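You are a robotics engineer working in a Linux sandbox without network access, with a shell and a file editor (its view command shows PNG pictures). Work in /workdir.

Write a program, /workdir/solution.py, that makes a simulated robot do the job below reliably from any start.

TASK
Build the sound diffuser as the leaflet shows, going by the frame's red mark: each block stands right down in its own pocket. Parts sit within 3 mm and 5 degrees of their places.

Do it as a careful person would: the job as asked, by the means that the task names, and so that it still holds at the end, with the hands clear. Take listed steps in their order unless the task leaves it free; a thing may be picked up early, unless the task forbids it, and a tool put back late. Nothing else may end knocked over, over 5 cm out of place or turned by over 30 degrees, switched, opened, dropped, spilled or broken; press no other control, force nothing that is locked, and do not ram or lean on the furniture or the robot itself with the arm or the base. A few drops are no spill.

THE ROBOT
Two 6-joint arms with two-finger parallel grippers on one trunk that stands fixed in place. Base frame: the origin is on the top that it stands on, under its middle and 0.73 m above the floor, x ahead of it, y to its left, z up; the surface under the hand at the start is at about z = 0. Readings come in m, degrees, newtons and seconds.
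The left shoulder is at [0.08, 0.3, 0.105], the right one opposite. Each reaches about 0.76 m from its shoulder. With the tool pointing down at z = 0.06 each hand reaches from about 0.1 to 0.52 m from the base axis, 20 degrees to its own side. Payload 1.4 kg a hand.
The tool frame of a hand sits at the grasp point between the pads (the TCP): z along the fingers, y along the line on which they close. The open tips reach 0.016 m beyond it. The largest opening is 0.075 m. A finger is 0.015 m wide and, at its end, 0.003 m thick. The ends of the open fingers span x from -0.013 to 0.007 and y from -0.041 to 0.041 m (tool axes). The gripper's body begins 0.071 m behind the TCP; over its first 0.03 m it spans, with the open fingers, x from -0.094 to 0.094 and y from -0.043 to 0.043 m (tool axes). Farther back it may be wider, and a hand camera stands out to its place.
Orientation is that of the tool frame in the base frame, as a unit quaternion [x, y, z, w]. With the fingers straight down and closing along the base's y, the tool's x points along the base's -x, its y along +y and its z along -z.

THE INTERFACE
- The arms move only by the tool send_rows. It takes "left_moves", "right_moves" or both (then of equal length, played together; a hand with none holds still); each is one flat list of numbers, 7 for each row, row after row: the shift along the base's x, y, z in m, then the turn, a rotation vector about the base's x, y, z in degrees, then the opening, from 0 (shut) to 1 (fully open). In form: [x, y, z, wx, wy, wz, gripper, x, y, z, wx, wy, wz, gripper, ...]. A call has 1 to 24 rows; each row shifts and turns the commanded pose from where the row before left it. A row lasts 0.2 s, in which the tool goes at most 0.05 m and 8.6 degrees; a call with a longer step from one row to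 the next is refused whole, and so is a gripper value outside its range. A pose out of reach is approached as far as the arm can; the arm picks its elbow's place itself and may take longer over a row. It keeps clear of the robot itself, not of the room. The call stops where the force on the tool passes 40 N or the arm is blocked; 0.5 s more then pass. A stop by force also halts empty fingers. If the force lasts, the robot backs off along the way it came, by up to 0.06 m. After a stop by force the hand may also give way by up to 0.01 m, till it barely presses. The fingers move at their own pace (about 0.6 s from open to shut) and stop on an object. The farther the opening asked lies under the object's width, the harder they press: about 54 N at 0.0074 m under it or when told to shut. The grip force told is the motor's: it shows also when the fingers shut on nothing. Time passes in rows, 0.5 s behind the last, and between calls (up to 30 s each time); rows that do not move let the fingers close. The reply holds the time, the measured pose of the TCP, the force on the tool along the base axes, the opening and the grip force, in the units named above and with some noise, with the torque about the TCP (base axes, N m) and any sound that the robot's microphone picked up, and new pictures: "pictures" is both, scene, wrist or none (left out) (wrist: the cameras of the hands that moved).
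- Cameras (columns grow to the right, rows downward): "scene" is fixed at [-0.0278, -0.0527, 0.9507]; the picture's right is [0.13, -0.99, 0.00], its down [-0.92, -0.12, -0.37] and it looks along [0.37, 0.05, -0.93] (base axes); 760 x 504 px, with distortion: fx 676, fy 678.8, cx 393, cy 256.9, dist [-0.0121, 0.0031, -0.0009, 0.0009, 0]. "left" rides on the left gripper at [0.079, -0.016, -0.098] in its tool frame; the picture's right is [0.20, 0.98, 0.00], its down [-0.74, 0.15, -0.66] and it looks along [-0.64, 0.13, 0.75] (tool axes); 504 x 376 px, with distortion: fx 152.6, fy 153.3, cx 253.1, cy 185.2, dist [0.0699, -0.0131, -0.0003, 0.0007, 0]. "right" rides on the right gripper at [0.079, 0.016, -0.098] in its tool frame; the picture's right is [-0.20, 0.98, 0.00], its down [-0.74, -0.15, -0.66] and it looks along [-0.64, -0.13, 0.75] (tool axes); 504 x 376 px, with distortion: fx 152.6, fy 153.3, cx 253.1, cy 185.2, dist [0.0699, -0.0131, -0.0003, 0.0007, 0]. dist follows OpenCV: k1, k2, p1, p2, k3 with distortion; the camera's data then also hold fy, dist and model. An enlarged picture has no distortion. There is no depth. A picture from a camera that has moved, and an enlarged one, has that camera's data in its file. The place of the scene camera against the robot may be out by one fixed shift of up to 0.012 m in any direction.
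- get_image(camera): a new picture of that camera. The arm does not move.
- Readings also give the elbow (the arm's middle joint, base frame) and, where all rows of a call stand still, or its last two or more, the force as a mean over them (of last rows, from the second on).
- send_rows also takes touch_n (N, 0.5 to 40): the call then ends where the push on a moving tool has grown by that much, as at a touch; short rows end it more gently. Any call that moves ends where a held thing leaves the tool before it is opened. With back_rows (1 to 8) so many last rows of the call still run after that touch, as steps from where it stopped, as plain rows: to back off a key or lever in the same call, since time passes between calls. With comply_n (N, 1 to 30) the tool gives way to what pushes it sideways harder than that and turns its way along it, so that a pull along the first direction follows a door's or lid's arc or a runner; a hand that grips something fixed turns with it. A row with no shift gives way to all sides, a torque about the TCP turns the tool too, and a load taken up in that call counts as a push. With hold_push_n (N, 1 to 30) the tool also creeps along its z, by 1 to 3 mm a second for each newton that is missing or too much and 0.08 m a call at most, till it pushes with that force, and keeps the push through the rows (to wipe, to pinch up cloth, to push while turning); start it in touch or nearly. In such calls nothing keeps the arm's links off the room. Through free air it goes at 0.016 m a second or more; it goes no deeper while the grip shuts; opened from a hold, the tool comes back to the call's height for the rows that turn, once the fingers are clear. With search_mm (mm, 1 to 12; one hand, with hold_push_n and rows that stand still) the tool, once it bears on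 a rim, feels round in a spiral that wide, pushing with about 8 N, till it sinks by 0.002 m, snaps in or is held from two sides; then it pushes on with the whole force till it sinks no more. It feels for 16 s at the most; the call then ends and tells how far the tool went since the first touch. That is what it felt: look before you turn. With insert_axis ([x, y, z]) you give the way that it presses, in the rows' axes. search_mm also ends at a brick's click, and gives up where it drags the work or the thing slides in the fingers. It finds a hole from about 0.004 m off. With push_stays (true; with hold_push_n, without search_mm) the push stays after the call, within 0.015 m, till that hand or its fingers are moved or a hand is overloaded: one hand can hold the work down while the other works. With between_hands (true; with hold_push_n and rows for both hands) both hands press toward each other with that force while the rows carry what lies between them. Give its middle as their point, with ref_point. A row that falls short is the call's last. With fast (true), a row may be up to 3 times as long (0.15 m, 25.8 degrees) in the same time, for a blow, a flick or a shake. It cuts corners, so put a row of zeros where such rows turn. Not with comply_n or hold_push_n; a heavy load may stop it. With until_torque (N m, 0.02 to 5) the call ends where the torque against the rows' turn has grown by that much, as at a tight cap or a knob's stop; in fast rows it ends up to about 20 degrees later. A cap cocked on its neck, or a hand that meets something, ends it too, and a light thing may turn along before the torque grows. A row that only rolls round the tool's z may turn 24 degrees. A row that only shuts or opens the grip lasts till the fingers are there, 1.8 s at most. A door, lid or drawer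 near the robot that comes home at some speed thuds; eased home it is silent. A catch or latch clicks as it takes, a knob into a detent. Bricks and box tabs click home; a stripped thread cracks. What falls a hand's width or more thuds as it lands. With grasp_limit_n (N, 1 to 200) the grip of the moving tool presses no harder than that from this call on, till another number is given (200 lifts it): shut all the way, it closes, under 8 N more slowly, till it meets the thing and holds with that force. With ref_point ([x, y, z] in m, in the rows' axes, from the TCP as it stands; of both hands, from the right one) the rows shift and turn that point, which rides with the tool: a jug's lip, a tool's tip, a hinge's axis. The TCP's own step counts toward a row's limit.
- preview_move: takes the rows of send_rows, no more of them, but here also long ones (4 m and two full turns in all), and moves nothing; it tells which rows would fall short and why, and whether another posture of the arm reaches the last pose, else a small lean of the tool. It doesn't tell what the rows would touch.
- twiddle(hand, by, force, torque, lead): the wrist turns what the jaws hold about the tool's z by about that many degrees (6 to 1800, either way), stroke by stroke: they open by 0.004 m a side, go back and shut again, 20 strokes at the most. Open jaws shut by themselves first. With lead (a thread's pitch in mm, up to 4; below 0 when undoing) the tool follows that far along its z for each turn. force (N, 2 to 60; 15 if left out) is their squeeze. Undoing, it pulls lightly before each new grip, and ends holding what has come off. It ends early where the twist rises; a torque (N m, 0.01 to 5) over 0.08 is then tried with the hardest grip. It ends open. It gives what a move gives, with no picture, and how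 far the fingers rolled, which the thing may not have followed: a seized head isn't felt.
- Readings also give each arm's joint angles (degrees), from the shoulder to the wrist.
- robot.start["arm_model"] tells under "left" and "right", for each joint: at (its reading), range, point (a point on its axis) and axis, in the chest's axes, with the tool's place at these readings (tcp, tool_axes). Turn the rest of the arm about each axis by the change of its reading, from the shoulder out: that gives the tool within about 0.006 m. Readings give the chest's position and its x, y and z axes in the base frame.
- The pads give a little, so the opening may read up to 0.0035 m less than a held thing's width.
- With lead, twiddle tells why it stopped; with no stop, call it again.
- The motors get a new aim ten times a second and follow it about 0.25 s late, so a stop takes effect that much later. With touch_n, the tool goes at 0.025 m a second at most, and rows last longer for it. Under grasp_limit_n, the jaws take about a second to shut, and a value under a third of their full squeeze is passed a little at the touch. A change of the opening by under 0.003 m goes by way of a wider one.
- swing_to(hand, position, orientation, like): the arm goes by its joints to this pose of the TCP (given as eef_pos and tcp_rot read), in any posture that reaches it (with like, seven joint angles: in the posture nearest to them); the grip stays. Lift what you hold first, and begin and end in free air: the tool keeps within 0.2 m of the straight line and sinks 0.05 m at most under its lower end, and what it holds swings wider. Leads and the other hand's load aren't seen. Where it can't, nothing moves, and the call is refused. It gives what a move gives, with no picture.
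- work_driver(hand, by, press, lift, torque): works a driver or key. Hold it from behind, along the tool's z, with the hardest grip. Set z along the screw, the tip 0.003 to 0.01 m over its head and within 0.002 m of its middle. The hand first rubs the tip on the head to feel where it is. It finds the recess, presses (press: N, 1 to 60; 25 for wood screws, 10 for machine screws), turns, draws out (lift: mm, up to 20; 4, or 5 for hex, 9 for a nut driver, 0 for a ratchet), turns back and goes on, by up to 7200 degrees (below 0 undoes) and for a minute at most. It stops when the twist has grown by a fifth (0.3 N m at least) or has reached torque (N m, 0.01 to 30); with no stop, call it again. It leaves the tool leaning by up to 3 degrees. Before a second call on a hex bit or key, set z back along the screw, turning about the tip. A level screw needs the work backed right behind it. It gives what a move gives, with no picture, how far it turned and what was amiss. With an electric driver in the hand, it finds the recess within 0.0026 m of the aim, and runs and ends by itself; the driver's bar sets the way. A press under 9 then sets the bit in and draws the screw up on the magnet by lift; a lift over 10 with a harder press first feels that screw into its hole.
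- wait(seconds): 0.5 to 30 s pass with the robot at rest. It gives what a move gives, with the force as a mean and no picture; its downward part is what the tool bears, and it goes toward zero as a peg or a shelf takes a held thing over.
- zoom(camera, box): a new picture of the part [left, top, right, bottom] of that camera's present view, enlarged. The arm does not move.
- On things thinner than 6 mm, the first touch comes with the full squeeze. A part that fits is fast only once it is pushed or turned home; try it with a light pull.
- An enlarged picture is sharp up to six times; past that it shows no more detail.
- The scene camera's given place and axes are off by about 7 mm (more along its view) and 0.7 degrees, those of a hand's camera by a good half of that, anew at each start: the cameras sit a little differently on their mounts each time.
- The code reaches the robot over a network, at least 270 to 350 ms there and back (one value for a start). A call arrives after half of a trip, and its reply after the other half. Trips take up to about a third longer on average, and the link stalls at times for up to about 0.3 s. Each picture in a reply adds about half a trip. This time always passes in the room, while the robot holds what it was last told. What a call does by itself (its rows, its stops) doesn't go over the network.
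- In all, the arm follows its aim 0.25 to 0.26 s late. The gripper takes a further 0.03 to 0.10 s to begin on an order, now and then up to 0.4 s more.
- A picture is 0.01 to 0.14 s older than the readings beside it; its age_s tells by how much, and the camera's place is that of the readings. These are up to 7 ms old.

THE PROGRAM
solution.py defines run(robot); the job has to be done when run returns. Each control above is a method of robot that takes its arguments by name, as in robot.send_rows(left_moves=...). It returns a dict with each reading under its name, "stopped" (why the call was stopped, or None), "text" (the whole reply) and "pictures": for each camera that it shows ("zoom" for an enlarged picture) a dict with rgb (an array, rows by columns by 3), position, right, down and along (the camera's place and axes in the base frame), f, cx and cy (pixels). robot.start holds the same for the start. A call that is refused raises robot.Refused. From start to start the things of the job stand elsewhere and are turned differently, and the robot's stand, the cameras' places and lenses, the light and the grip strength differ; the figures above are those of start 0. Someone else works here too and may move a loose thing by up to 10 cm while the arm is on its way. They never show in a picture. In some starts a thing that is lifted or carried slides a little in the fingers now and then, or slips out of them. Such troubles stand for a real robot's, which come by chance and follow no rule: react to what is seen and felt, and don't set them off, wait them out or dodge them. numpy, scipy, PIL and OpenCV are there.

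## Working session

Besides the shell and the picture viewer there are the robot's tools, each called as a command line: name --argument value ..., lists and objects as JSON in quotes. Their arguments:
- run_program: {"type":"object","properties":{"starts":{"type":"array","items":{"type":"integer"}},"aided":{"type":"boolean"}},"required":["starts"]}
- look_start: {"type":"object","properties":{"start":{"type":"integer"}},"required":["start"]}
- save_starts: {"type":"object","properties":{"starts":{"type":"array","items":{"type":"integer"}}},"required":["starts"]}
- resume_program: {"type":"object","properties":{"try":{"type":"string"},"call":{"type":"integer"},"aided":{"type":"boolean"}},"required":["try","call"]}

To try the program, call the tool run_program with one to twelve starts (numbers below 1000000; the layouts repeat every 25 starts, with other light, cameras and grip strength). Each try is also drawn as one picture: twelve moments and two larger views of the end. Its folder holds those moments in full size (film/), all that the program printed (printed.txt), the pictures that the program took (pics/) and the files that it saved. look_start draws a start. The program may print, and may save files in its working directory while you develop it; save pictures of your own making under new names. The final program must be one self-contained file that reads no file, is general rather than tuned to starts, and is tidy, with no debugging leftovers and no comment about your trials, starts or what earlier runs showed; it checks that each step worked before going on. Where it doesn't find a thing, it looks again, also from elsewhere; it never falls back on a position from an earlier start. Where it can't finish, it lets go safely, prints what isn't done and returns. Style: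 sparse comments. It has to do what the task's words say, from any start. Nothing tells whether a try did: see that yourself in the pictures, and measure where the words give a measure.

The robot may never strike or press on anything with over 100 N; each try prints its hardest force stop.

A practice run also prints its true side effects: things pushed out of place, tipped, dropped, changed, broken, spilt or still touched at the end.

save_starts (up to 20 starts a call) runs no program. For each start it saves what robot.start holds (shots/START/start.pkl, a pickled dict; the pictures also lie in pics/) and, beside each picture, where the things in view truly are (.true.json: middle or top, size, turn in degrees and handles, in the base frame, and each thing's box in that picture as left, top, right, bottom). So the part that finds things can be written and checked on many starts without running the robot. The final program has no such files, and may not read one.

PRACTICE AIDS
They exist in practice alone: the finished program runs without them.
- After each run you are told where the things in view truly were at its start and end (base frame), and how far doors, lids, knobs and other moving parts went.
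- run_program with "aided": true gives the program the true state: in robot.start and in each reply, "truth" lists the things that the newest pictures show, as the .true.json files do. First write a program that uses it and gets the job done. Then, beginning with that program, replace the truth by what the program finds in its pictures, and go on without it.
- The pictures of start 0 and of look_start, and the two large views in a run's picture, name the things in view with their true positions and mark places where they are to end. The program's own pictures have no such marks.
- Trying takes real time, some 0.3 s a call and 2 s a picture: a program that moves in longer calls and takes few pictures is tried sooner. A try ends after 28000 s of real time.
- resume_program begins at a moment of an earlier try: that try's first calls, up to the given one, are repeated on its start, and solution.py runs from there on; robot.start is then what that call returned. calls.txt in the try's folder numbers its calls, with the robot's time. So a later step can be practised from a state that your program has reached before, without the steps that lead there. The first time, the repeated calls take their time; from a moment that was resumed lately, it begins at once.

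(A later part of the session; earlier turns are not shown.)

```bash
cd /workdir && cat src/plan.py
```

```text
# ---------------------------------------------------------------- planning

TRAVEL, RUNG = 0.02, 0.01
MAST = [(pose(turns(Y, -22 * RAD), [0.012, 0, 0.07]), np.array([[-0.02, -0.02, 0], [0.02, 0.02, 0.5]])),
        (HERE, np.array([[-0.2, -0.06, 0.5], [0.05, 0.06, 1]]))]
ARM_FOOT = np.array([[-0.036, -0.036, 0], [0.036, 0.036, 0.07]])
# The controller keeps about OWN_ROOM round these cores of the mast's foot, the arm's base and the upper arm.
MAST_FOOT = np.array([[-0.011, -0.011, 0], [0.011, 0.011, 0.045]])
SHOULDER = np.array([[-0.02, -0.01, 0], [0, 0.01, 0.07]])
UPPER_ARM = np.array([[0, -0.005, -0.008], [0, 0.005, 0.26]])
OWN_ROOM = 0.045


class Planner:
    """Collision checks and paths for one arm, with the things as they are now known."""

    def __init__(self, world, hand, gap, load=None, without=()):
        self.world, self.hand, self.kin = world, hand, world.kin[hand]
        self.points, self.pivot = hand_points(hand, gap), np.zeros((1, 3))
        self.camera_end = len(self.points)
        if load is not None:
            self.pivot = apply(load[1], CORNERS * FINE[load[0]].bounds[1])
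            pts = apply(load[1], block_points(load[0]))
            self.points = np.r_[self.points, np.c_[pts, np.zeros(len(pts))]]
        self.doubtful = []
        self.boxes = world.zones + MAST + [(T, LEAFLET) for T in world.leaflets]
        self.boxes += [(pose(None, world.foot(h)), ARM_FOOT) for h in HANDS]
        self.boxes += [(world.pose(t), FINE[t.kind].bounds) for t in world.things()
                       if t not in without and t.parent not in HANDS]
        other = OTHER[hand]
        q = world.kin[other].inverse(world.reading[other]) if world.parked(other) else PARK[other]
        skin = hand_points(other, OPENING)
        skin = apply(world.tool_at(other, q), np.r_[skin[::9], skin[-5:]][:, :3])
        self.other = np.r_[arm_balls(world.kin[other], q[None])[0], np.c_[skin, np.full(len(skin), 0.04)]]

    def own_room(self, qs):
        tools, swing = self.kin.forward(qs), turns(Z, qs[:, 0])
        pts = self.points[:, :3] @ tools[:, :3, :3].transpose(0, 2, 1) + tools[:, None, :3, 3]
        low = box_distance((pts - self.world.foot(self.hand)) @ swing, np.eye(4), SHOULDER)
        high = box_distance((pts - self.kin.links(qs)[:, :1]) @ (swing @ turns(Y, qs[:, 1])), np.eye(4), UPPER_ARM)
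        return (np.min([low, high, box_distance(pts, HERE, MAST_FOOT)], 0) - self.points[:, 3]).min(1) - OWN_ROOM

    def clearance(self, qs):
        """The least distance from anything, for each set of angles."""
        qs, points = np.array(qs), self.points
        tools = self.world.tool_at(self.hand, qs)
        pts = points[:, :3] @ tools[:, :3, :3].transpose(0, 2, 1) + tools[:, None, :3, 3]
        balls = arm_balls(self.kin, qs)
        few = np.r_[0:len(points):5, self.camera_end - 5:self.camera_end]
        least = np.minimum(self.own_room(qs) + 0.01, (pts[..., 2] - points[:, 3]).min(1))
        pts = np.concatenate([pts, balls[:, 3:, :3]], 1)
        radius = np.r_[points[:, 3], balls[0, 3:, 3]]
        few = np.r_[few, len(points):len(radius)]
        for T, box in self.boxes:
            near = np.flatnonzero((box_distance(pts[:, few], T, box) - radius[few]).min(1) < 0.07)
            if len(near):
                least[near] = np.minimum(least[near], (box_distance(pts[near], T, box) - radius).min(1))
        for T, box in self.doubtful:
            room = (box_distance(pts, T, box) - radius).min(1)
            least = np.minimum(least, np.maximum(room, 0.009 + 0.03 * room))
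        other = np.linalg.norm(pts[:, few, None] - self.other[:, :3], axis=3) - self.other[:, 3]
        return np.minimum(least, (other.min(2) - radius[few]).min(1) - 0.01)

    def climb(self, q, rise):
        """Straight up, the fingers swinging outward where the wrist needs it."""
        path, T = [q], self.world.tool_at(self.hand, q)
        for _ in range(round(rise / RUNG)):
            T = shifted(T, [0, 0, RUNG])
            axis = np.array([math.sin(path[-1][0]), -math.cos(path[-1][0]), 0])
            ends = apply(T, self.pivot)
            about = ends[np.argsort(ends[:, 2])[:4]].mean(0)
            for swing in np.arange(0, 6, 0.5) * RAD:
                S = nudged(T, np.r_[swing * axis, 0, 0, 0], about)
                q = self.world.angles(self.hand, S, min(3 * RAD, self.kin.room(path[0])))
                if q is not None:
                    break
            if q is None:
                break
            path.append(q)
            T = S
        return path

    def line(self, a, b):
        n = int(np.abs((b - a) * [0.5, 0.5, 0.45, 0.3, 0.25, 0.15]).sum() / 0.015) + 1
        return [a + (b - a) * k / n for k in range(n + 1)]

    def column(self, q, rise=0.2):
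        """The part of the climb from q that is no tighter than q itself, and the clearance along it."""
        path = self.climb(q, rise)
        room = self.clearance(path)
        tight = np.flatnonzero(room < min(room[0] - 0.001, 0.002))
        n = tight[0] if len(tight) else len(path)
        return path[:n], room[:n]

    def route(self, a, b, above=0.0, tries=100):
        """Three legs from a to b, or to that far above it: up, across and down. None if there is no way."""
        height = [self.world.tool_at(self.hand, q)[2, 3] for q in (a, b)]
        columns = [self.column(q, max(height) + 0.16 - z) for q, z in zip((a, b), height)]
        (up, up_room), (down, down_room) = columns
        exits, last = [], min(round(above / RUNG), len(down) - 1)
        for room, low in ((up_room, 0), (down_room, last)):
            clear = low + np.flatnonzero(room[low:] >= min(TRAVEL, room[low:].max()))
            exits.append(np.union1d(clear[::3], clear[-1:]))
        pairs = sorted(((i, j) for i in exits[0] for j in exits[1]),
                       key=lambda p: p[0] + p[1] + 0.5 * abs((height[0] - height[1]) / RUNG + p[0] - p[1]))

        def clear(path, i, j):
            need = min(TRAVEL - 0.004, max(up_room[i], 0) - 0.0005, max(down_room[j], 0.008) - 0.001)
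            return self.clearance(path[1::4] or path).min() >= need and self.clearance(path).min() >= need

        for i, j in pairs:
            across = self.line(up[i], down[j])
            if clear(across, i, j):
                return [up[:i + 1], across, down[last:j + 1][::-1]]
        for _ in range(tries):
            i, j = pairs[RANDOM.integers(len(pairs))]
            via = (up[i] + down[j]) / 2 + RANDOM.normal(size=6) * [0.2, 0.3, 0.3, 0.3, 0.25, 0.5]
            via[1] -= 0.25
            if self.kin.room(via) > 2 * RAD and self.clearance([via])[0] >= TRAVEL:
                across = self.line(up[i], via) + self.line(via, down[j])[1:]
                if clear(across, i, j):
                    return [up[:i + 1], across, down[last:j + 1][::-1]]
        return None

    def viewpoints(self, target, radius, earlier):
        """Angles from which the hand's camera has a good view of a patch of the table, the best first."""
        qs = RANDOM.uniform(np.array([-125, -45, 45, 30, -50, -112]) * RAD,
                            np.array([125, 45, 145, 84, 50, 112]) * RAD, (20000, 6))
        tools = self.world.tool_at(self.hand, qs)
        cameras = tools @ self.world.mounted(self.hand)
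        ray = target - cameras[:, :3, 3]
        c = (ray[:, None] + radius * np.r_[AXES[:2], -AXES[:2], 0.3 * AXES[2:]]) @ cameras[:, :3, :3]
        shown = (np.abs(c[..., 0]) < 1.5 * c[..., 2]) & (c[..., 1] > -1.1 * c[..., 2]) & (c[..., 1] < 0.15 * c[..., 2])
        distance = np.linalg.norm(ray, axis=1)
        fresh = np.min([np.linalg.norm(cameras[:, :3, 3] - p, axis=1) for p in earlier] + [0 * distance + 0.15], 0)
        merit = 3 * shown.mean(1) - ray[:, 2] / distance - distance + 3 * fresh - 2 * (tools[:, 2, 3] < 0.14)
        for batch in np.argsort(-merit)[:3000].reshape(-1, 50):
            yield from qs[batch[self.clearance(qs[batch]) >= TRAVEL]]


def arm_balls(kin, qs):
    """Spheres along the upper arm (the first five), the forearm and the wrist."""
    shoulder, elbow, end, wrist = kin.links(qs).transpose(1, 0, 2)[:, :, None]
    ahead = np.cross(turns(Z, qs[:, :1])[..., 1], end - wrist) / kin.neck
    t = np.linspace(0, 1, 5)[:, None]
    centres = np.concatenate([shoulder + t * (elbow - shoulder), elbow + t[1:] * (end - elbow),
                              wrist, wrist + 0.06 * ahead], 1)
    return np.dstack([centres, np.tile([0.04] * 4 + [0.05] + [0.04] * 6, (len(qs), 1))])


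# ---------------------------------------------------------------- choosing a move

WIDE_GAP, OPEN_GAP, RELEASE_GAP, GATE, APPROACH = 0.068, 0.055, 0.049, 0.004, 0.06
# A hook's tip starts this high and this far behind the block, and bears down by SINK as it draws.
HOOK_HEIGHT, LEAD, SINK = 0.023, 0.005, 0.01
PAD = np.array([-0.005, 0, 0.006])
QUARTERS = pose(turns(Z, np.arange(4) * math.pi / 2))
SYMMETRIES = np.r_[QUARTERS, pose(turns(X, math.pi)) @ QUARTERS]


def holds(kind, leans=(10, 0, 20, 30, 38, -10, -20, -30)):
    """Poses of the tool at the top end of a block, in the block's axes, each with its cost."""
    found = []
    for lean in leans:
        R = tool_axes(0, lean * RAD)
        for depth, cost in ((0.019, 0), (0.013, 1)) if kind else ((0.012, 0), (0.009, 1.5)):
            height = LENGTHS[kind] / 2 - depth - (R @ [0, 0, FINGER[0, 0]])[2]
            found.append((pose(R, [-(R @ PAD)[0], 0, height]), cost + (abs(lean - 10) / 25) ** 2))
    return found


def steep_holds(kind):
    """Holds from a slant, which can stand a lying block up."""
    found = []
    for lean in (46, 52, 58, 64, 70, -40, -46, -52):
        R = tool_axes(0, lean * RAD)
        for side in (0, 0.006, 0.012):
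            at = np.array([-math.copysign(side, lean), 0, LENGTHS[kind] / 2 - 0.011])
            found.append((pose(R, at - R @ PAD), 2 + 100 * side))
    return found


def tilted_holds(kind):
    """Pinches from the side, good enough to slide a standing block."""
    found = []
    for tilt, lean, side in grid([-18, -54, -0.012], [19, 64, 0.013], [6, 9, 0.012]):
        R = turns(X, tilt * RAD) @ tool_axes(0, lean * RAD)
        at = np.array([side, 0, LENGTHS[kind] / 2 - 0.004 - SIDE / 2 * abs(tilt) * RAD])
        found.append((pose(R, at - R @ PAD), (tilt / 30) ** 2 + (lean / 90) ** 2 + 20 * abs(side)))
    return found


def side_holds(kind):
    """Holds across a lying block."""
    return [(pose(R, [-0.007, 0, along * LENGTHS[kind]] - R @ PAD), 3 * abs(along) + abs(lean - 100) / 20)
            for lean in (100, 90, 115, 130, 75) for R in [tool_axes(0, lean * RAD)] for along in (0, 0.25, -0.25)]


def hook_holds(T, kind, way, R):
    """Shut fingers with the axes R, just behind a block at T that is to go that way, in the block's axes.
    They best slant over a low block's upper edge and meet a taller one with their tips."""
    outline = np.hstack([finger_corners(0, side).reshape(-1, 4, 3) for side in (1, -1)])
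    pts = np.linspace(outline[:5], outline[1:6], 5).reshape(-1, 3) @ R.transpose(0, 2, 1)
    tips = pts[np.arange(len(R)), pts[..., Z].argmin(1)]
    depth = apply(T, CORNERS * FINE[kind].bounds[1])[:, Z].max() - HOOK_HEIGHT
    ahead = np.where(pts[..., Z] < tips[:, Z:] + depth, pts @ way, -1)
    foremost = ahead > ahead.max(1, keepdims=True) - 0.0015
    touch = (pts * foremost[..., None]).sum(1) / foremost.sum(1)[:, None]
    behind = T[:3, 3] - way * (1 / np.abs(way @ T[:3, :3] / FINE[kind].bounds[1]).max() + LEAD)
    slant = np.arctan2((touch - tips) @ way, depth) - 45 * RAD * (depth < 0.025)
    return zip(inv(T) @ pose(R, np.c_[(behind - touch)[:, :2], HOOK_HEIGHT - tips[:, Z]]), 3 * slant ** 2)


class Stop:
    """One end of a move. The block is at seat in the anchor's axes, the tool at hold in the block's."""

    def __init__(self, anchor, seat, hold, cost, gap, pocket=None):
        self.anchor, self.seat, self.hold, self.cost, self.gap, self.pocket = anchor, seat, hold, cost, gap, pocket
        self.q = self.open = None

    def pose(self, world):
        return world.pose(self.anchor) @ self.seat

    def tool(self, world, rise=0.0):
        return shifted(self.pose(world) @ self.hold, [0, 0, rise])

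    def gate(self, world):
        """Where the tool is when the block's foot is just over the rim of its pocket, or the table."""
        return self.tool(world, GATE + (RIM - FLOOR if self.pocket else 0))


def reachable(planner, stops, least, rise):
    """The stops at which the hand has room and from which it can rise straight, the easiest first."""
    world, kept = planner.world, []
    for stop in stops:
        tool = stop.tool(world)
        stop.q = world.angles(planner.hand, tool, 4 * RAD) if tool[2, 2] < -0.3 else None
        if stop.q is not None and world.angles(planner.hand, shifted(tool, [0, 0, rise])) is not None:
            kept.append(stop)
    rooms = planner.clearance([stop.q for stop in kept]) if kept else []
    for stop, room in zip(kept, rooms):
        stop.cost += max(0, 1 - room / (least + 0.008)) * 3 + max(0, 1 - planner.kin.room(stop.q) / (12 * RAD))
        stop.cost += 3 * sum(np.abs(stop.q - q).max() < 4 * RAD for q in world.mishaps[planner.hand])
    return sorted((stop for stop, room in zip(kept, rooms) if room >= least), key=lambda stop: stop.cost)


def picks(world, hand, block, grips, without=()):
    stops = []
    for gap in [OPEN_GAP] if world.level(block) else [WIDE_GAP, OPEN_GAP]:
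        every = [Stop(block, turn, hold, cost, gap) for turn in SYMMETRIES for hold, cost in grips]
        stops += reachable(Planner(world, hand, gap, None, [block, *without]), every, 0.003, 0.02)
    if stops:
        eyes = np.array([(stop.tool(world, 0.04) @ world.mounted(hand))[:3, 3] for stop in stops])
        hidden = [np.any([hidden_by(boxes, T, corner, eyes) for boxes, T in world.solids([block, world.frame])], 0)
                  for corner in sorted(world.corners(block), key=lambda p: p[Z])[4:]]
        for stop, share in zip(stops, np.mean(hidden, 0)):
            stop.cost += 3 * share
    return stops


def hooks(planner, block, way):
    """A search, ever narrower, for the slants at which a hook has most room."""
    yaw, tilt, lean = grid([0, -40, -52], [360, 41, 53], [15, 20, 13]).T * RAD
    T, R = planner.world.pose(block), turns(Z, yaw) @ turns(X, tilt) @ tool_axes(0, lean)
    for least, step in ((-0.005, 6), (0.001, 3), (0.004, 2), (0.005, 0)):
        every = [Stop(block, HERE, *grip, 0) for grip in hook_holds(T, block.kind, way, R)]
        stops = reachable(planner, every, least, 0.02)
        if not stops:
            break
        R = np.array([T[:3, :3] @ stop.hold[:3, :3] @ rot(RANDOM.normal(size=3) * step * RAD * (k > 0))
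                      for stop in stops[:12] for k in range(14)])
    return stops


def places(world, hand, goals, grips, without=()):
    """A goal is a pose in the frame's axes, a cost, and a pocket or else None for the table."""
    stops = [Stop(world.frame, seat, hold, cost, RELEASE_GAP, pocket)
             for goal, cost, pocket in goals for seat in goal @ QUARTERS for hold, _ in grips]
    return reachable(Planner(world, hand, RELEASE_GAP, None, without), stops, 0.001, 0.03)


def way_in(arms, hand, block, stop, without=()):
    """Whether there is a clear column over the stop, for the open hand and for the block in it."""
    if stop.open is None:
        world, picking, lifted = arms.world, stop.anchor is block, [block, *without]
        q = stop.q if picking else world.angles(hand, stop.gate(world))
        room = Planner(world, hand, SIDE, (block.kind, inv(stop.hold)), lifted).column(q)[1]
        column, empty = Planner(world, hand, stop.gap, None, without if picking else lifted).column(stop.q)
        stop.open = (room.max() > 0.012 and (picking or room[0] > -0.002)
                     and empty[3:].max(initial=0) > 0.012 and arms.allows(hand, column[:8]))
    return stop.open


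def best_move(arms, blocks, goals, grips, without=()):
    """The easiest hand, pick and place that bring one of the blocks to one of the goals, or None."""
    world, pairs = arms.world, []
    for hand in filter(world.calibrated, HANDS):
        starts = [start for block in blocks for start in picks(world, hand, block, grips, without)]
        usable = [grip for grip in grips if any(start.hold is grip[0] for start in starts)]
        ends = places(world, hand, goals, usable, [*without, *(blocks if len(blocks) == 1 else [])])
        ways = {pocket: pocket is not None and sum(end.pocket == pocket for end in ends) for _, _, pocket in goals}
        pairs += [(start.cost + end.cost + start.anchor.failures + 0.01 * ways[end.pocket] + 0.3 * world.parked(hand)
                   + 0.2 * abs(start.q[5] - end.q[5]), hand, start, end)
                  for start in starts for end in ends if end.hold is start.hold]
    routes = 0
    for _, hand, start, end in sorted(pairs, key=lambda pair: pair[0]):
        block = start.anchor
        if way_in(arms, hand, block, start, without) and way_in(arms, hand, block, end, without):
            carry = Planner(world, hand, SIDE, (block.kind, inv(start.hold)), [block, *without])
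            if carry.route(start.q, world.angles(hand, end.gate(world)), tries=20):
                return hand, start, end
            routes += 1
            if routes > 12:
                break
    return None


def stroke(shift, gap):
    """The way of a pinch, or of a hook if the fingers are shut, that shifts a block."""
    return shift + [0, 0, 0.003] if gap else shift * (1 + LEAD / np.linalg.norm(shift)) - [0, 0, SINK]


def best_slide(arms, block, goals, without=()):
    """A hand, a pinch or a hook, and an end that slide the block to where it can be gripped, or None."""
    world, T, gone = arms.world, arms.world.pose(block), [block, *without]
    hands = sorted(filter(world.calibrated, HANDS), key=lambda h: np.linalg.norm(world.foot(h) - T[:3, 3]))
    for gap, hand in itertools.product((OPEN_GAP, 0), hands):
        planner, shifts = Planner(world, hand, gap, None, gone), []
        for end in places(world, hand, goals, (holds if abs(T[Z, Z]) > 0.9 else side_holds)(block.kind), gone):
            shift = (end.pose(world) - T)[:3, 3] * [1, 1, 0]
            if len(shifts) > 7 or any(np.allclose(shift, other) for other in shifts):
                continue
            if not gap:
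                starts = hooks(planner, block, shift / np.linalg.norm(shift))
            elif not shifts:
                grips = itertools.product(SYMMETRIES, tilted_holds(block.kind))
                starts = reachable(planner, [Stop(block, turn, *grip, gap) for turn, grip in grips], 0.008, 0.02)
            shifts.append(shift)
            for start in starts[:16]:
                tool = start.tool(world)
                path, aims = ([world.angles(hand, shifted(tool, t * step)) for t in np.linspace(0, 1, 12)]
                              for step in (shift, stroke(shift, gap)))
                if any(q is None for q in path + aims):
                    continue
                load = block.kind, inv(tool) @ shifted(T, [0, 0, 0.012])
                room = Planner(world, hand, gap, load, gone).clearance(path)
                column, empty = Planner(world, hand, gap, None, without).column(start.q, APPROACH)
                if (room.min() > min(0.008, room[0] - 0.001) and planner.clearance(aims).min() > 0
                        and empty[0] > 0 and min(len(column), len(planner.column(path[-1], APPROACH)[0])) > 3
                        and planner.route(arms.q(hand), start.q, APPROACH, 20)
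                        and arms.allows(hand, aims[::-2] + column)):
                    return hand, start, end
    return None
```

```bash
cd /workdir && ls runs/034_start500067; cat runs/034_start500067/printed.txt; grep -n "does not go in" runs/034_start5000*/log.txt
```

```text
calls.txt
film
film.png
log.pkl
log.txt
pics
printed.txt
solution.py
seated 16 calls 511 sim 891.3 real 1203 cpu 98 troubles ['long block: the block does not go in', 'long block: stopped in row 8 (right hand): the held th', 'long block: stopped in row 9 (right hand): the held th', 'long block: stopped in row 23 (right hand): the held t']
runs/034_start500042/log.txt:439:!! Trouble in place the block does not go in
runs/034_start500042/log.txt:440:PRINT long block: the block does not go in
runs/034_start500067/log.txt:416:!! Trouble in place the block does not go in
runs/034_start500067/log.txt:417:PRINT long block: the block does not go in
```

```bash
cd /workdir && sed -n 370,450p runs/034_start500067/log.txt | cut -c1-260; echo ------; sed -n 410,445p runs/034_start500042/log.txt | cut -c1-260
```

```text
  #207 t383 r 2 {'touch_n': 12}  tcp [236.0, 8.0, 92.0] miss [0.9, -0.0, 2.0] F [0.9, 1.3, -0.4] gap 0.0412 foot [0.75, 0.53, 20.87] tilt [0.0, -0.5] yaw 0.1
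  #208 t384 r 2 {'touch_n': 12}  tcp [236.0, 7.0, 90.0] miss [0.6, -0.3, -0.2] F [0.2, -0.4, -0.3] gap 0.0412 foot [0.78, -0.3, 18.79] tilt [-0.2, -0.0] yaw 0.1
  #209 t385 r 2 {'touch_n': 12}  tcp [236.0, 6.0, 88.0] miss [0.6, -1.3, -2.3] F [0.6, 1.4, 0.4] gap 0.0412 foot [0.19, -1.76, 16.92] tilt [0.3, 0.4] yaw -0.1
  #210 t386 r 2 {'touch_n': 12}  tcp [234.0, 8.0, 89.0] miss [-1.2, 0.8, -1.7] F [-0.4, -1.1, -2.0] gap 0.0412 foot [-1.09, 0.44, 17.38] tilt [-0.0, 0.2] yaw 0.1
  #211 t388 r 3 {'touch_n': 8}  tcp [236.0, 8.0, 73.0] miss [0.2, 0.3, 2.9] F [-0.9, 0.8, 0.1] gap 0.0412 foot [0.36, 0.68, 1.88] tilt [-0.2, -0.4] yaw -0.0
  #212 look r f 354 drift [-0.3, -0.1, -0.2]
      see b4 True 0.60/0.89 0.67/0.89 0.68/0.89 [-0.0, 0.0, 0.0] [0.0, 0.0, 0.0]
      see frame True 0.75/0.76 0.76/0.76 [0.8, -0.6, -0.3] [0.1, -0.0, -0.1]
    => foot [0.17, 0.61, 1.84] tilt [-0.2, -0.5] yaw -0.1 held [4.2, 0.3, 25.3]
  #213 t390 r 3   tcp [235.0, 8.0, 73.0] miss [0.1, 0.1, 0.2] F [0.0, -0.1, 0.0] gap 0.0492 foot [0.25, 0.57, 2.07] tilt [-0.2, -0.4] yaw 0.1
  #214 t392 r 7   tcp [235.0, 8.0, 120.0] miss [0.1, 0.7, -3.3] F [1.1, 0.0, -0.8] gap 0.0492 
  #215 look r f 361 drift [0.1, 0.0, -0.0]
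      see frame True 0.74/0.83 0.76/0.83 [0.4, -0.3, 0.5] [0.0, -0.2, -0.1]
SEATED b4 True [0.1, 0.6, -0.2] [0.0, 0.0]
PICK right b10 [287.0, 106.0, 40.0] lean 10 q [63.0, 44.0, 51.0, 69.0, -2.0, -17.0] cost 0.0 cpu 61
  #218 t398 r 14   tcp [288.0, 111.0, 141.0] miss [3.9, 10.0, 5.1] F [-2.7, -4.9, -3.7] gap 0.0552 
  #219 look r f 381 drift [1.6, 1.4, 1.9]
      see frame None [-0.0, -0.0, 0.0] [0.0, 0.0, -0.0]
  #220 t400 r 4   tcp [279.0, 89.0, 103.0] miss [-6.4, -11.5, -5.1] F [1.8, 5.0, 2.7] gap 0.0552 
  #221 look r f 712 drift [0.7, 0.9, -0.1]
      see frame None [0.0, 0.0, 0.0] [-0.0, 0.0, -0.0]
  #222 t402 r 3 {'touch_n': 12}  tcp [284.0, 101.0, 88.0] miss [-1.2, 0.4, 0.8] F [3.4, 4.6, 3.3] gap 0.0552 
  #223 t404 r 2 {'touch_n': 12}  tcp [286.0, 100.0, 76.0] miss [0.7, -0.5, -1.0] F [0.8, 2.1, 0.9] gap 0.0552 
  #224 t405 r 3   tcp [286.0, 100.0, 75.0] miss [0.2, 0.3, -0.5] F [0.2, 1.5, 0.0] gap 0.0414 
PLACE (0, 0) q [46.0, 37.0, 60.0, 70.0, -7.0, -47.0] cost 0
  #225 t408 r 13   tcp [384.0, 3.0, 163.0] miss [7.6, 5.7, 4.0] F [-1.0, -0.6, -2.0] gap 0.0414 foot [9.26, 8.86, 69.98] tilt [-3.5, -4.0] yaw -0.0
  #226 look r f 312 drift [0.3, 1.2, 0.4]
      see b10 True 0.82/0.93 [-0.2, -1.1, -0.4] [0.5, -0.2, 0.4]
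      see frame True 0.65/0.88 0.65/0.88 [0.1, 0.1, 1.4] [-0.3, 0.1, -0.1]
    => foot [9.66, 9.06, 70.57] tilt [-3.8, -4.6] yaw 0.4 held [1.4, 0.2, 35.9]
  #227 t411 r 2 {'touch_n': 12}  tcp [383.0, 3.0, 154.0] miss [5.8, 4.6, -1.2] F [-2.6, -2.1, -3.2] gap 0.0414 foot [7.21, 6.33, 60.21] tilt [-2.8, -3.1] yaw 0.2
  #228 t412 r 2 {'touch_n': 12}  tcp [380.0, 2.0, 153.0] miss [3.0, 3.4, -2.6] F [-1.9, -2.3, -2.8] gap 0.0414 foot [3.71, 4.44, 59.05] tilt [-2.3, -2.6] yaw 0.2
  #229 t413 r 2 {'touch_n': 12} out of reach tcp [380.0, 1.0, 153.0] miss [3.2, 3.2, -2.6] F [0.4, 0.3, -1.2] gap 0.0414 foot [3.89, 4.26, 59.05] tilt [-2.3, -2.6] yaw 0.2
  #230 look r f 332 drift [0.2, 0.7, 0.6]
      see b10 True 0.84/0.96 [-0.0, -0.0, 0.0] [-0.0, 0.1, 0.0]
      see frame True 0.59/0.85 0.63/0.85 [-2.9, -0.6, 2.3] [-0.3, 0.5, 0.1]
    => foot [6.77, 5.42, 59.22] tilt [-2.6, -2.9] yaw 0.0 held [1.5, 0.2, 35.8]
  #231 t417 r 4 {'touch_n': 12}  tcp [373.0, -12.0, 122.0] miss [-6.0, -12.7, 7.9] F [3.0, 2.2, 3.0] gap 0.0414 foot [-6.2, -15.39, 27.62] tilt [0.2, 2.1] yaw 0.1
  #232 t418 r 3 {'touch_n': 12}  tcp [375.0, -10.0, 120.0] miss [-4.7, -10.3, 6.7] F [-1.0, -2.0, 3.3] gap 0.0414 foot [-5.03, -12.92, 26.41] tilt [0.3, 2.0] yaw -0.3
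  #233 t419 r 2 {'touch_n': 12}  tcp [375.0, -9.0, 120.0] miss [-4.2, -9.5, 6.4] F [-2.4, -4.2, 6.0] gap 0.0414 foot [-4.45, -11.78, 26.01] tilt [0.2, 1.8] yaw -0.4
  #234 t421 r 2 {'touch_n': 12}  tcp [376.0, -8.0, 119.0] miss [-3.2, -8.6, 5.8] F [-3.3, -4.5, 9.3] gap 0.0414 foot [-3.48, -10.64, 25.37] tilt [0.2, 1.6] yaw -0.6
  #235 t423 r 3 {'touch_n': 8} TOUCH tcp [377.0, 18.0, 106.0] miss [-2.8, 17.6, 15.2] F [1.0, 1.9, 1.6] gap 0.0414 foot [-1.95, 22.92, 13.0] tilt [-0.7, -4.1] yaw 0.4
  #236 look r f 298 drift [0.7, 1.2, 0.1]
      see b10 True 0.09/0.28 0.43/0.54 0.72/0.81 [-0.4, -14.3, 4.6] [-28.5, 0.4, -0.3]
      see frame True 0.63/0.93 0.65/0.87 [1.0, 0.9, 0.4] [-0.1, 0.1, -0.0]
    => foot [-4.54, -10.35, 22.0] tilt [-0.3, 23.8] yaw 0.4 held [14.4, 0.4, 28.0]
!! Trouble in place the block does not go in
PRINT long block: the block does not go in
PLACE (0, 0) q [37.0, 18.0, 94.0, 36.0, -29.0, -49.0] cost 0
  #238 t428 r 12   tcp [379.0, -2.0, 150.0] miss [0.3, -0.3, -7.3] F [3.9, 2.4, 2.2] gap 0.0414 foot [-1.18, -2.2, 60.65] tilt [0.4, 0.6] yaw 0.2
  #239 look r f 304 drift [0.1, 0.9, -0.4]
      see b10 True 0.82/0.85 [-0.0, 0.1, -0.1] [0.2, -0.1, 0.0]
      see frame True 0.79/0.93 [1.7, 0.6, 0.6] [-0.2, -0.1, -0.1]
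    => foot [-2.04, -0.37, 60.11] tilt [0.3, 0.4] yaw 0.1 held [14.3, 0.4, 28.1]
  #240 t430 r 2 {'touch_n': 12}  tcp [379.0, -2.0, 151.0] miss [-0.7, -0.9, -0.8] F [-2.7, -0.7, -1.7] gap 0.0414 foot [-0.94, -0.96, 61.35] tilt [0.1, 0.0] yaw 0.1
  #241 t432 r 3 {'touch_n': 12}  tcp [380.0, -1.0, 123.0] miss [0.2, 0.2, 2.0] F [2.2, 2.9, 1.3] gap 0.0414 foot [0.34, 0.4, 33.99] tilt [-0.1, -0.1] yaw 0.1
  #242 t433 r 2 {'touch_n': 12}  tcp [379.0, -1.0, 110.0] miss [-1.0, -0.4, -1.5] F [0.9, 1.1, -0.8] gap 0.0414 foot [-1.0, -0.65, 20.58] tilt [0.0, 0.1] yaw 0.2
  #243 look r f 304 drift [-0.2, 1.7, 0.3]
      see b10 True 0.72/0.83 0.74/0.83 0.73/0.83 [0.0, -0.0, 0.0] [0.0, -0.0, -0.0]
      see frame None [0.0, -0.0, 0.0] [-0.0, -0.0, 0.0]
    => foot [-0.61, 0.4, 20.82] tilt [-0.2, 0.0] yaw -0.2 held [14.3, 0.4, 28.0]
  #244 t435 r 2 {'touch_n': 12}  tcp [379.0, -1.0, 109.0] miss [-0.9, 0.0, 0.3] F [-1.1, -1.6, -1.5] gap 0.0414 foot [-0.64, -0.27, 19.26] tilt [-0.2, 0.2] yaw -0.0
  #245 t437 r 3 {'touch_n': 8}  tcp [381.0, -2.0, 92.0] miss [1.0, -1.2, 3.5] F [-0.3, 0.3, 0.0] gap 0.0414 foot [1.06, -0.84, 2.59] tilt [-0.1, -0.2] yaw 0.1
  #246 look r f 304 drift [0.3, 0.9, 0.5]
      see b10 True 0.73/0.77 0.75/0.76 0.76/0.76 [-0.0, 0.0, 0.0] [0.0, -0.0, 0.0]
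      see frame None 0.72/0.42 0.73/0.43 [0.0, -0.0, 0.0] [-0.0, 0.0, 0.0]
    => foot [0.38, 1.02, 3.24] tilt [0.0, -0.3] yaw 0.0 held [14.3, 0.4, 28.1]
  #247 t439 r 3   tcp [381.0, 0.0, 93.0] miss [0.3, -0.1, 0.1] F [0.5, -0.3, 0.1] gap 0.0492 foot [0.64, 1.23, 3.36] tilt [0.0, -0.5] yaw 0.0
  #248 t441 r 7   tcp [382.0, 1.0, 141.0] miss [1.0, 0.6, -1.7] F [-1.1, -0.5, -0.9] gap 0.0492 
  #249 look r f 425 drift [0.5, 1.0, 0.3]
      see frame None [0.0, -0.0, 0.0] [0.0, -0.0, -0.0]
SEATED b10 True [0.6, 0.2, -0.2] [-0.1, -0.1]
PICK right b9 [365.0, -301.0, 40.0] lean 10 q [2.0, 5.0, 108.0, 59.0, -10.0, -79.0] cost 0.0 cpu 65
  #252 t446 r 11   tcp [362.0, -306.0, 137.0] miss [-0.9, 0.7, 0.3] F [0.6, 0.0, 0.7] gap 0.0552 
  #253 look r f 350 drift [0.4, 0.7, 0.2]
      see frame None [0.0, -0.0, 0.0] [0.0, -0.0, -0.0]
  #254 t448 r 4   tcp [364.0, -309.0, 108.0] miss [-0.3, -2.5, 0.8] F [0.8, 0.4, 0.4] gap 0.0552 
  #255 look r f 648 drift [0.3, 1.0, 0.6]
      see frame None [0.0, -0.0, 0.0] [0.0, -0.0, -0.0]
  #256 t451 r 3 {'touch_n': 12}  tcp [364.0, -309.0, 87.0] miss [0.0, -2.0, 0.5] F [-1.2, -0.6, -0.1] gap 0.0552 
  #257 t452 r 2 {'touch_n': 12}  tcp [364.0, -306.0, 77.0] miss [0.3, 0.5, 0.3] F [0.2, 0.9, 1.7] gap 0.0552 
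------
  #235 t415 r 3 {'touch_n': 12}  tcp [283.0, 101.0, 85.0] miss [-0.7, 0.6, -1.7] F [2.0, 2.3, 1.0] gap 0.0552 
  #236 t416 r 2 {'touch_n': 12}  tcp [283.0, 101.0, 77.0] miss [-0.4, 0.2, -0.2] F [1.1, 2.4, 0.6] gap 0.0552 
  #237 t418 r 3   tcp [283.0, 101.0, 77.0] miss [-0.6, 0.3, 0.5] F [0.2, 0.5, 0.4] gap 0.0412 
PLACE (0, 0) q [46.0, 38.0, 58.0, 71.0, -7.0, -48.0] cost 0
  #238 t421 r 13   tcp [382.0, 1.0, 165.0] miss [4.3, 4.7, 3.8] F [-0.4, 0.4, -2.0] gap 0.0412 foot [7.07, 6.35, 70.37] tilt [-3.7, -4.2] yaw -0.1
  #239 look r f 318 drift [1.4, -0.3, 0.1]
      see b9 True 0.82/0.91 [-0.0, -0.6, 0.1] [0.7, -0.4, -0.1]
      see frame True 0.63/0.95 0.67/0.95 [0.6, -0.1, 1.0] [-0.3, 0.0, -0.3]
    => foot [6.58, 7.04, 71.49] tilt [-4.4, -5.0] yaw 0.0 held [1.2, 0.0, 37.4]
  #240 t423 r 2 {'touch_n': 12}  tcp [383.0, 5.0, 156.0] miss [5.6, 6.6, -0.5] F [-4.8, -4.1, -4.2] gap 0.0412 foot [7.28, 8.56, 60.81] tilt [-3.7, -3.9] yaw 0.3
  #241 t424 r 2 {'touch_n': 12}  tcp [382.0, 4.0, 155.0] miss [4.6, 6.0, -2.1] F [1.0, 1.4, -0.6] gap 0.0412 foot [5.87, 7.43, 59.34] tilt [-3.4, -3.6] yaw 0.2
  #242 t426 r 2 {'touch_n': 12} out of reach tcp [380.0, 1.0, 154.0] miss [2.4, 2.7, -2.9] F [3.2, 3.3, 0.7] gap 0.0412 foot [2.87, 3.56, 58.81] tilt [-2.8, -3.1] yaw 0.1
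  #243 look r f 335 drift [0.8, 0.1, -0.3]
      see b9 True 0.77/0.93 [-0.0, -0.0, 0.1] [0.0, 0.1, 0.0]
      see frame True 0.64/0.92 0.64/0.91 [-2.5, -1.5, 1.9] [-0.4, 0.4, -0.1]
      see b5 True 0.67/0.54 [-0.0, -0.1, -0.1] [0.0, -0.0, 0.1]
      see b13 True 0.57/0.75 0.71/0.80 [-1.9, -1.6, 0.1] [-0.0, -0.1, -3.1]
    => foot [6.37, 4.79, 57.92] tilt [-3.1, -3.5] yaw 0.0 held [1.2, 0.0, 37.3]
  #244 t429 r 4 {'touch_n': 12}  tcp [374.0, -8.0, 125.0] miss [-6.8, -9.9, 9.2] F [4.9, 4.0, 4.6] gap 0.0412 foot [-7.54, -11.79, 28.89] tilt [0.5, 1.6] yaw 0.0
  #245 t430 r 3 {'touch_n': 12}  tcp [375.0, -7.0, 123.0] miss [-5.9, -8.5, 7.5] F [0.1, -1.4, 3.7] gap 0.0412 foot [-6.41, -10.2, 27.08] tilt [0.4, 1.4] yaw -0.2
  #246 t432 r 2 {'touch_n': 12}  tcp [376.0, -6.0, 122.0] miss [-4.7, -7.9, 6.9] F [-1.6, -2.5, 5.7] gap 0.0412 foot [-5.25, -9.35, 26.44] tilt [0.4, 1.2] yaw -0.2
  #247 t433 r 2 {'touch_n': 12}  tcp [376.0, -5.0, 122.0] miss [-4.5, -7.1, 6.9] F [0.2, -0.8, 10.5] gap 0.0412 foot [-4.59, -8.35, 26.28] tilt [0.1, 1.1] yaw -0.4
  #248 t434 r 3 {'touch_n': 8} TOUCH tcp [375.0, -7.0, 125.0] miss [-5.1, -8.9, 30.5] F [-0.3, 1.0, -0.1] gap 0.0412 foot [-4.35, -9.91, 29.71] tilt [-0.5, 1.2] yaw -0.9
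  #249 look r f 397 drift [1.4, 0.4, 0.3]
      see b9 True 0.43/0.86 0.78/0.92 [0.1, -1.2, 0.2] [-2.6, -0.0, -0.5]
      see frame True 0.55/0.89 0.56/0.89 [-0.3, 1.1, 0.0] [-0.1, 0.2, -0.1]
      see b6 True 0.18/0.56 [0.1, 0.0, -0.0] [0.0, -0.0, -0.0]
      see b13 True 0.49/0.79 0.85/0.88 [1.5, 2.9, -0.2] [-0.0, 0.0, 2.6]
    => foot [-4.33, -14.16, 30.88] tilt [-0.5, 3.6] yaw -1.3 held [2.4, -0.1, 37.0]
!! Trouble in place the block does not go in
PRINT long block: the block does not go in
PLACE (3, 1) q [57.0, 6.0, 101.0, 56.0, -7.0, -37.0] cost 0
  #251 t439 r 13   tcp [240.0, -41.0, 155.0] miss [-1.0, 3.7, -8.4] F [0.0, -0.3, -0.4] gap 0.0412 foot [-1.81, 2.41, 59.95] tilt [0.6, 0.2] yaw 0.4
  #252 look r f 336 drift [1.2, -0.4, 0.4]
      see b9 True 0.76/0.93 [-0.1, -0.0, -0.0] [0.0, 0.1, 0.1]
      see frame True 0.70/0.83 0.71/0.83 [-0.4, 0.1, 0.8] [-0.3, 0.1, 0.0]
```

```bash
cd /workdir && sed -n 1,60p src/model.py; cat src/kin.py | sed -n 1,143p
```

```text
# ---------------------------------------------------------------- the parts

SIDE, ROUNDING = 0.042, 0.0015
LENGTHS = (0.030, 0.055, 0.080, 0.105)
NAMES = ("short", "medium", "long", "extra long")
CREAM, TEAL, ORANGE, BROWN, BLACK, RED, STRIP, PAPER, TABLE = range(9)
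# The leaflet's view from above: the far row first, left to right, the red mark nearest.
PATTERN = ((ORANGE, CREAM, BROWN, TEAL),
           (BROWN, TEAL, ORANGE, CREAM),
           (CREAM, BROWN, TEAL, ORANGE),
           (TEAL, ORANGE, CREAM, BROWN))
PITCH, WALL, INNER, OUTER = 0.0465, 0.003, 0.0915, 0.1035
FLOOR, STRIP_TOP, RIM, MARK = 0.018, 0.0315, 0.032, 0.0465
AXES = np.eye(3)


class Shape:
    """Solid boxes, and points on edges and faces with the colour that each should show."""

    def __init__(self, boxes, edges, faces):
        self.boxes = np.array(boxes, float)
        self.at, self.along, self.n1, self.n2, self.colour, self.crease, self.line = map(np.array, zip(*edges))
        self.face_at, self.face_normal, self.face_colour = map(np.array, zip(*faces))
        self.points = np.r_[self.at, self.face_at]
        self.share = 1 / np.bincount(self.line)[self.line]
        self.bounds = np.array([self.boxes[:, 0].min(0), self.boxes[:, 1].max(0)])
        self.radius = np.linalg.norm(self.boxes, axis=2).max()


def block_shape(kind, spacing, spots):
    half = np.array([SIDE, SIDE, LENGTHS[kind]]) / 2
    edges, faces, line = [], [], 0
    for k in range(3):
        a, b = AXES[k - 1], AXES[k - 2]
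        n = max(2, round(2 * half[k] / spacing))
        for s, t in ((1, 1), (1, -1), (-1, 1), (-1, -1)):
            line += 1
            for u in (np.arange(n) + 0.5) / n * 2 - 1:
                edges.append(((s * a + t * b + 0.9 * u * AXES[k]) * half, AXES[k], s * a, t * b, kind, True, line))
        faces += [((s * a + t * b + side * AXES[k]) * half, side * AXES[k], kind)
                  for s in spots for t in spots for side in (1, -1)]
    return Shape([[-half, half]], edges, faces)


def frame_shape(per_pocket):
    """The origin is on the table under the middle; the red mark is on the -x side."""
    up = AXES[2]
    boxes, edges, faces, line = [[[-OUTER, -OUTER, 0], [OUTER, OUTER, FLOOR]]], [], [], 0
    steps = ((np.arange(per_pocket) + 0.5) / per_pocket - 0.5) * 0.8
    spots = [(j - 1.5 + t) * PITCH for j in range(4) for t in steps]
    for a, b in ((AXES[0], AXES[1]), (AXES[1], AXES[0])):
        for k in (-1, 0, 1):
            middle, half = a * k * PITCH, a * WALL / 2 + b * INNER
            boxes.append([middle - half, middle + half + up * STRIP_TOP])
            for s in (1, -1):
                for z, n2 in ((STRIP_TOP, up), (FLOOR, -up)):
                    line += 1
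import itertools
import math
import re

import cv2
import numpy as np
from scipy.spatial import KDTree
from scipy.spatial.transform import Rotation

RAD = math.pi / 180
HANDS = ("left", "right")
OTHER = dict(left="right", right="left")
X, Y, Z = range(3)
RANDOM = np.random.default_rng(0)


# ---------------------------------------------------------------- poses

def pose(R=None, p=(0, 0, 0)):
    R, p = np.eye(3) if R is None else R, np.asarray(p)
    T = np.zeros((R.shape[:-2] or p.shape[:-1]) + (4, 4))
    T[..., :3, :3], T[..., :3, 3], T[..., 3, 3] = R, p, 1
    return T


def inv(T):
    return pose(T[:3, :3].T, -T[:3, :3].T @ T[:3, 3])


def apply(T, pts):
    return np.asarray(pts) @ T[:3, :3].T + T[:3, 3]


def rot(v):
    return cv2.Rodrigues(np.asarray(v, float))[0]


def rotvec(R):
    v = np.array([R[2, 1] - R[1, 2], R[0, 2] - R[2, 0], R[1, 0] - R[0, 1]]) / 2
    sine, cosine = np.linalg.norm(v), (R[0, 0] + R[1, 1] + R[2, 2] - 1) / 2
    if cosine < -0.9:
        return Rotation.from_matrix(R[:3, :3]).as_rotvec()
    return v * math.atan2(sine, cosine) / max(sine, 1e-15)


def turns(axis, angle):
    """Rotations about the x, y or z axis, for one angle or an array of them."""
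    i, j = (axis + 1) % 3, (axis + 2) % 3
    R = np.zeros(np.shape(angle) + (3, 3))
    R[..., axis, axis] = 1
    R[..., i, i] = R[..., j, j] = np.cos(angle)
    R[..., j, i] = np.sin(angle)
    R[..., i, j] = -R[..., j, i]
    return R


def shifted(T, d):
    return pose(T[:3, :3], T[:3, 3] + d)


def nudged(T, x, about=None):
    """T turned by x[:3] about its own origin, or the given point, and shifted by x[3:]."""
    about = T[:3, 3] if about is None else about
    R = rot(x[:3])
    return pose(R @ T[:3, :3], R @ (T[:3, 3] - about) + about + x[3:])


def nudge_all(T, xs):
    out = np.tile(T, (len(xs), 1, 1))
    out[:, :3, :3] = Rotation.from_rotvec(xs[:, :3]).as_matrix() @ T[:3, :3]
    out[:, :3, 3] += xs[:, 3:]
    return out


def tool_axes(yaw, lean):
    """Fingers down, closing across the heading yaw, the tips leaning ahead by lean."""
    return turns(Z, yaw) @ turns(Y, math.pi - lean)


def blend(A, B, t):
    return pose(rot(t * rotvec(B[:3, :3] @ A[:3, :3].T)) @ A[:3, :3], A[:3, 3] + t * (B[:3, 3] - A[:3, 3]))


def apart(A, B):
    return np.linalg.norm(A[:3, 3] - B[:3, 3]), np.linalg.norm(rotvec(A[:3, :3] @ B[:3, :3].T))


# ---------------------------------------------------------------- arm kinematics

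class Kinematics:
    """Joints: base yaw, three pitches, the wrist's side tilt and its roll."""
    LOW = np.array([-140, -88, 2, -88, -88, -118]) * RAD
    HIGH = np.array([140, 118, 175, 88, 88, 118]) * RAD

    def __init__(self, model, chest):
        pts = np.array(model["point"]) + chest
        at = np.array(model["at"]) * RAD
        axes = np.array(model["tool_axes"])
        self.base = pts[0, :2]
        self.offset = np.linalg.norm(pts[1, :2] - self.base)
        self.height = pts[1, 2]
        self.upper = np.linalg.norm(pts[3] - pts[1])
        fore = pts[4] - pts[3]
        self.fore = np.linalg.norm(fore)
        self.bend = math.acos(fore[2] / self.fore) - at[1] - at[3]
        side = np.array(model["axis"][5])
        wrist = pts[5] + side * ((pts[6] - pts[5]) @ side)
        self.neck = np.linalg.norm(wrist - pts[4])
        self.tcp = axes @ (np.array(model["tcp"]) + chest - wrist) * [1, 0, 1]

    def links(self, q):
        """Shoulder, elbow, the forearm's end and the wrist's centre."""
        angles = np.cumsum(q[..., :4] * [0, 1, 1, 1], -1) + [0, 0, self.bend, 0]
        lengths = np.array([0, self.upper, self.fore, self.neck])
        r = self.offset + np.cumsum(lengths * np.sin(angles), -1)
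        z = self.height + np.cumsum(lengths * np.cos(angles), -1)
        return np.stack([self.base[0] + r * np.cos(q[..., :1]), self.base[1] + r * np.sin(q[..., :1]), z], -1)

    def forward(self, q):
        R = turns(Z, q[..., 0]) @ turns(Y, q[..., 1:4].sum(-1)) @ turns(X, q[..., 4]) @ turns(Z, q[..., 5])
        return pose(R, self.links(q)[..., 3, :] + R @ self.tcp)

    def inverse(self, T):
        """Out of reach, the elbow comes out straight."""
        R = T[:3, :3]
        w = T[:3, 3] - R @ self.tcp
        dx, dy = w[0] - self.base[0], w[1] - self.base[1]
        yaw = math.atan2(dy, dx)
        M = turns(Z, -yaw) @ R
        pitch = math.atan2(M[0, 2], M[2, 2]) % (2 * math.pi)
        r = math.hypot(dx, dy) - self.offset - self.neck * math.sin(pitch)
        z = w[2] - self.height - self.neck * math.cos(pitch)
        c = (r * r + z * z - self.upper ** 2 - self.fore ** 2) / (2 * self.upper * self.fore)
        c = min(1, max(-1, c))
        elbow = math.acos(c)
        lift = math.atan2(r, z) - math.atan2(self.fore * math.sin(elbow), self.upper + self.fore * c)
        elbow -= self.bend
        return np.array([yaw, lift, elbow, pitch - lift - elbow,
                         -math.asin(min(1, max(-1, M[1, 2]))), math.atan2(M[1, 0], M[1, 1])])

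    def room(self, q):
        """The least room that any joint has left; the elbow is kept from straightening."""
        return min((q - self.LOW).min(), (self.HIGH - q).min(), q[2] + self.bend - 12 * RAD)
```

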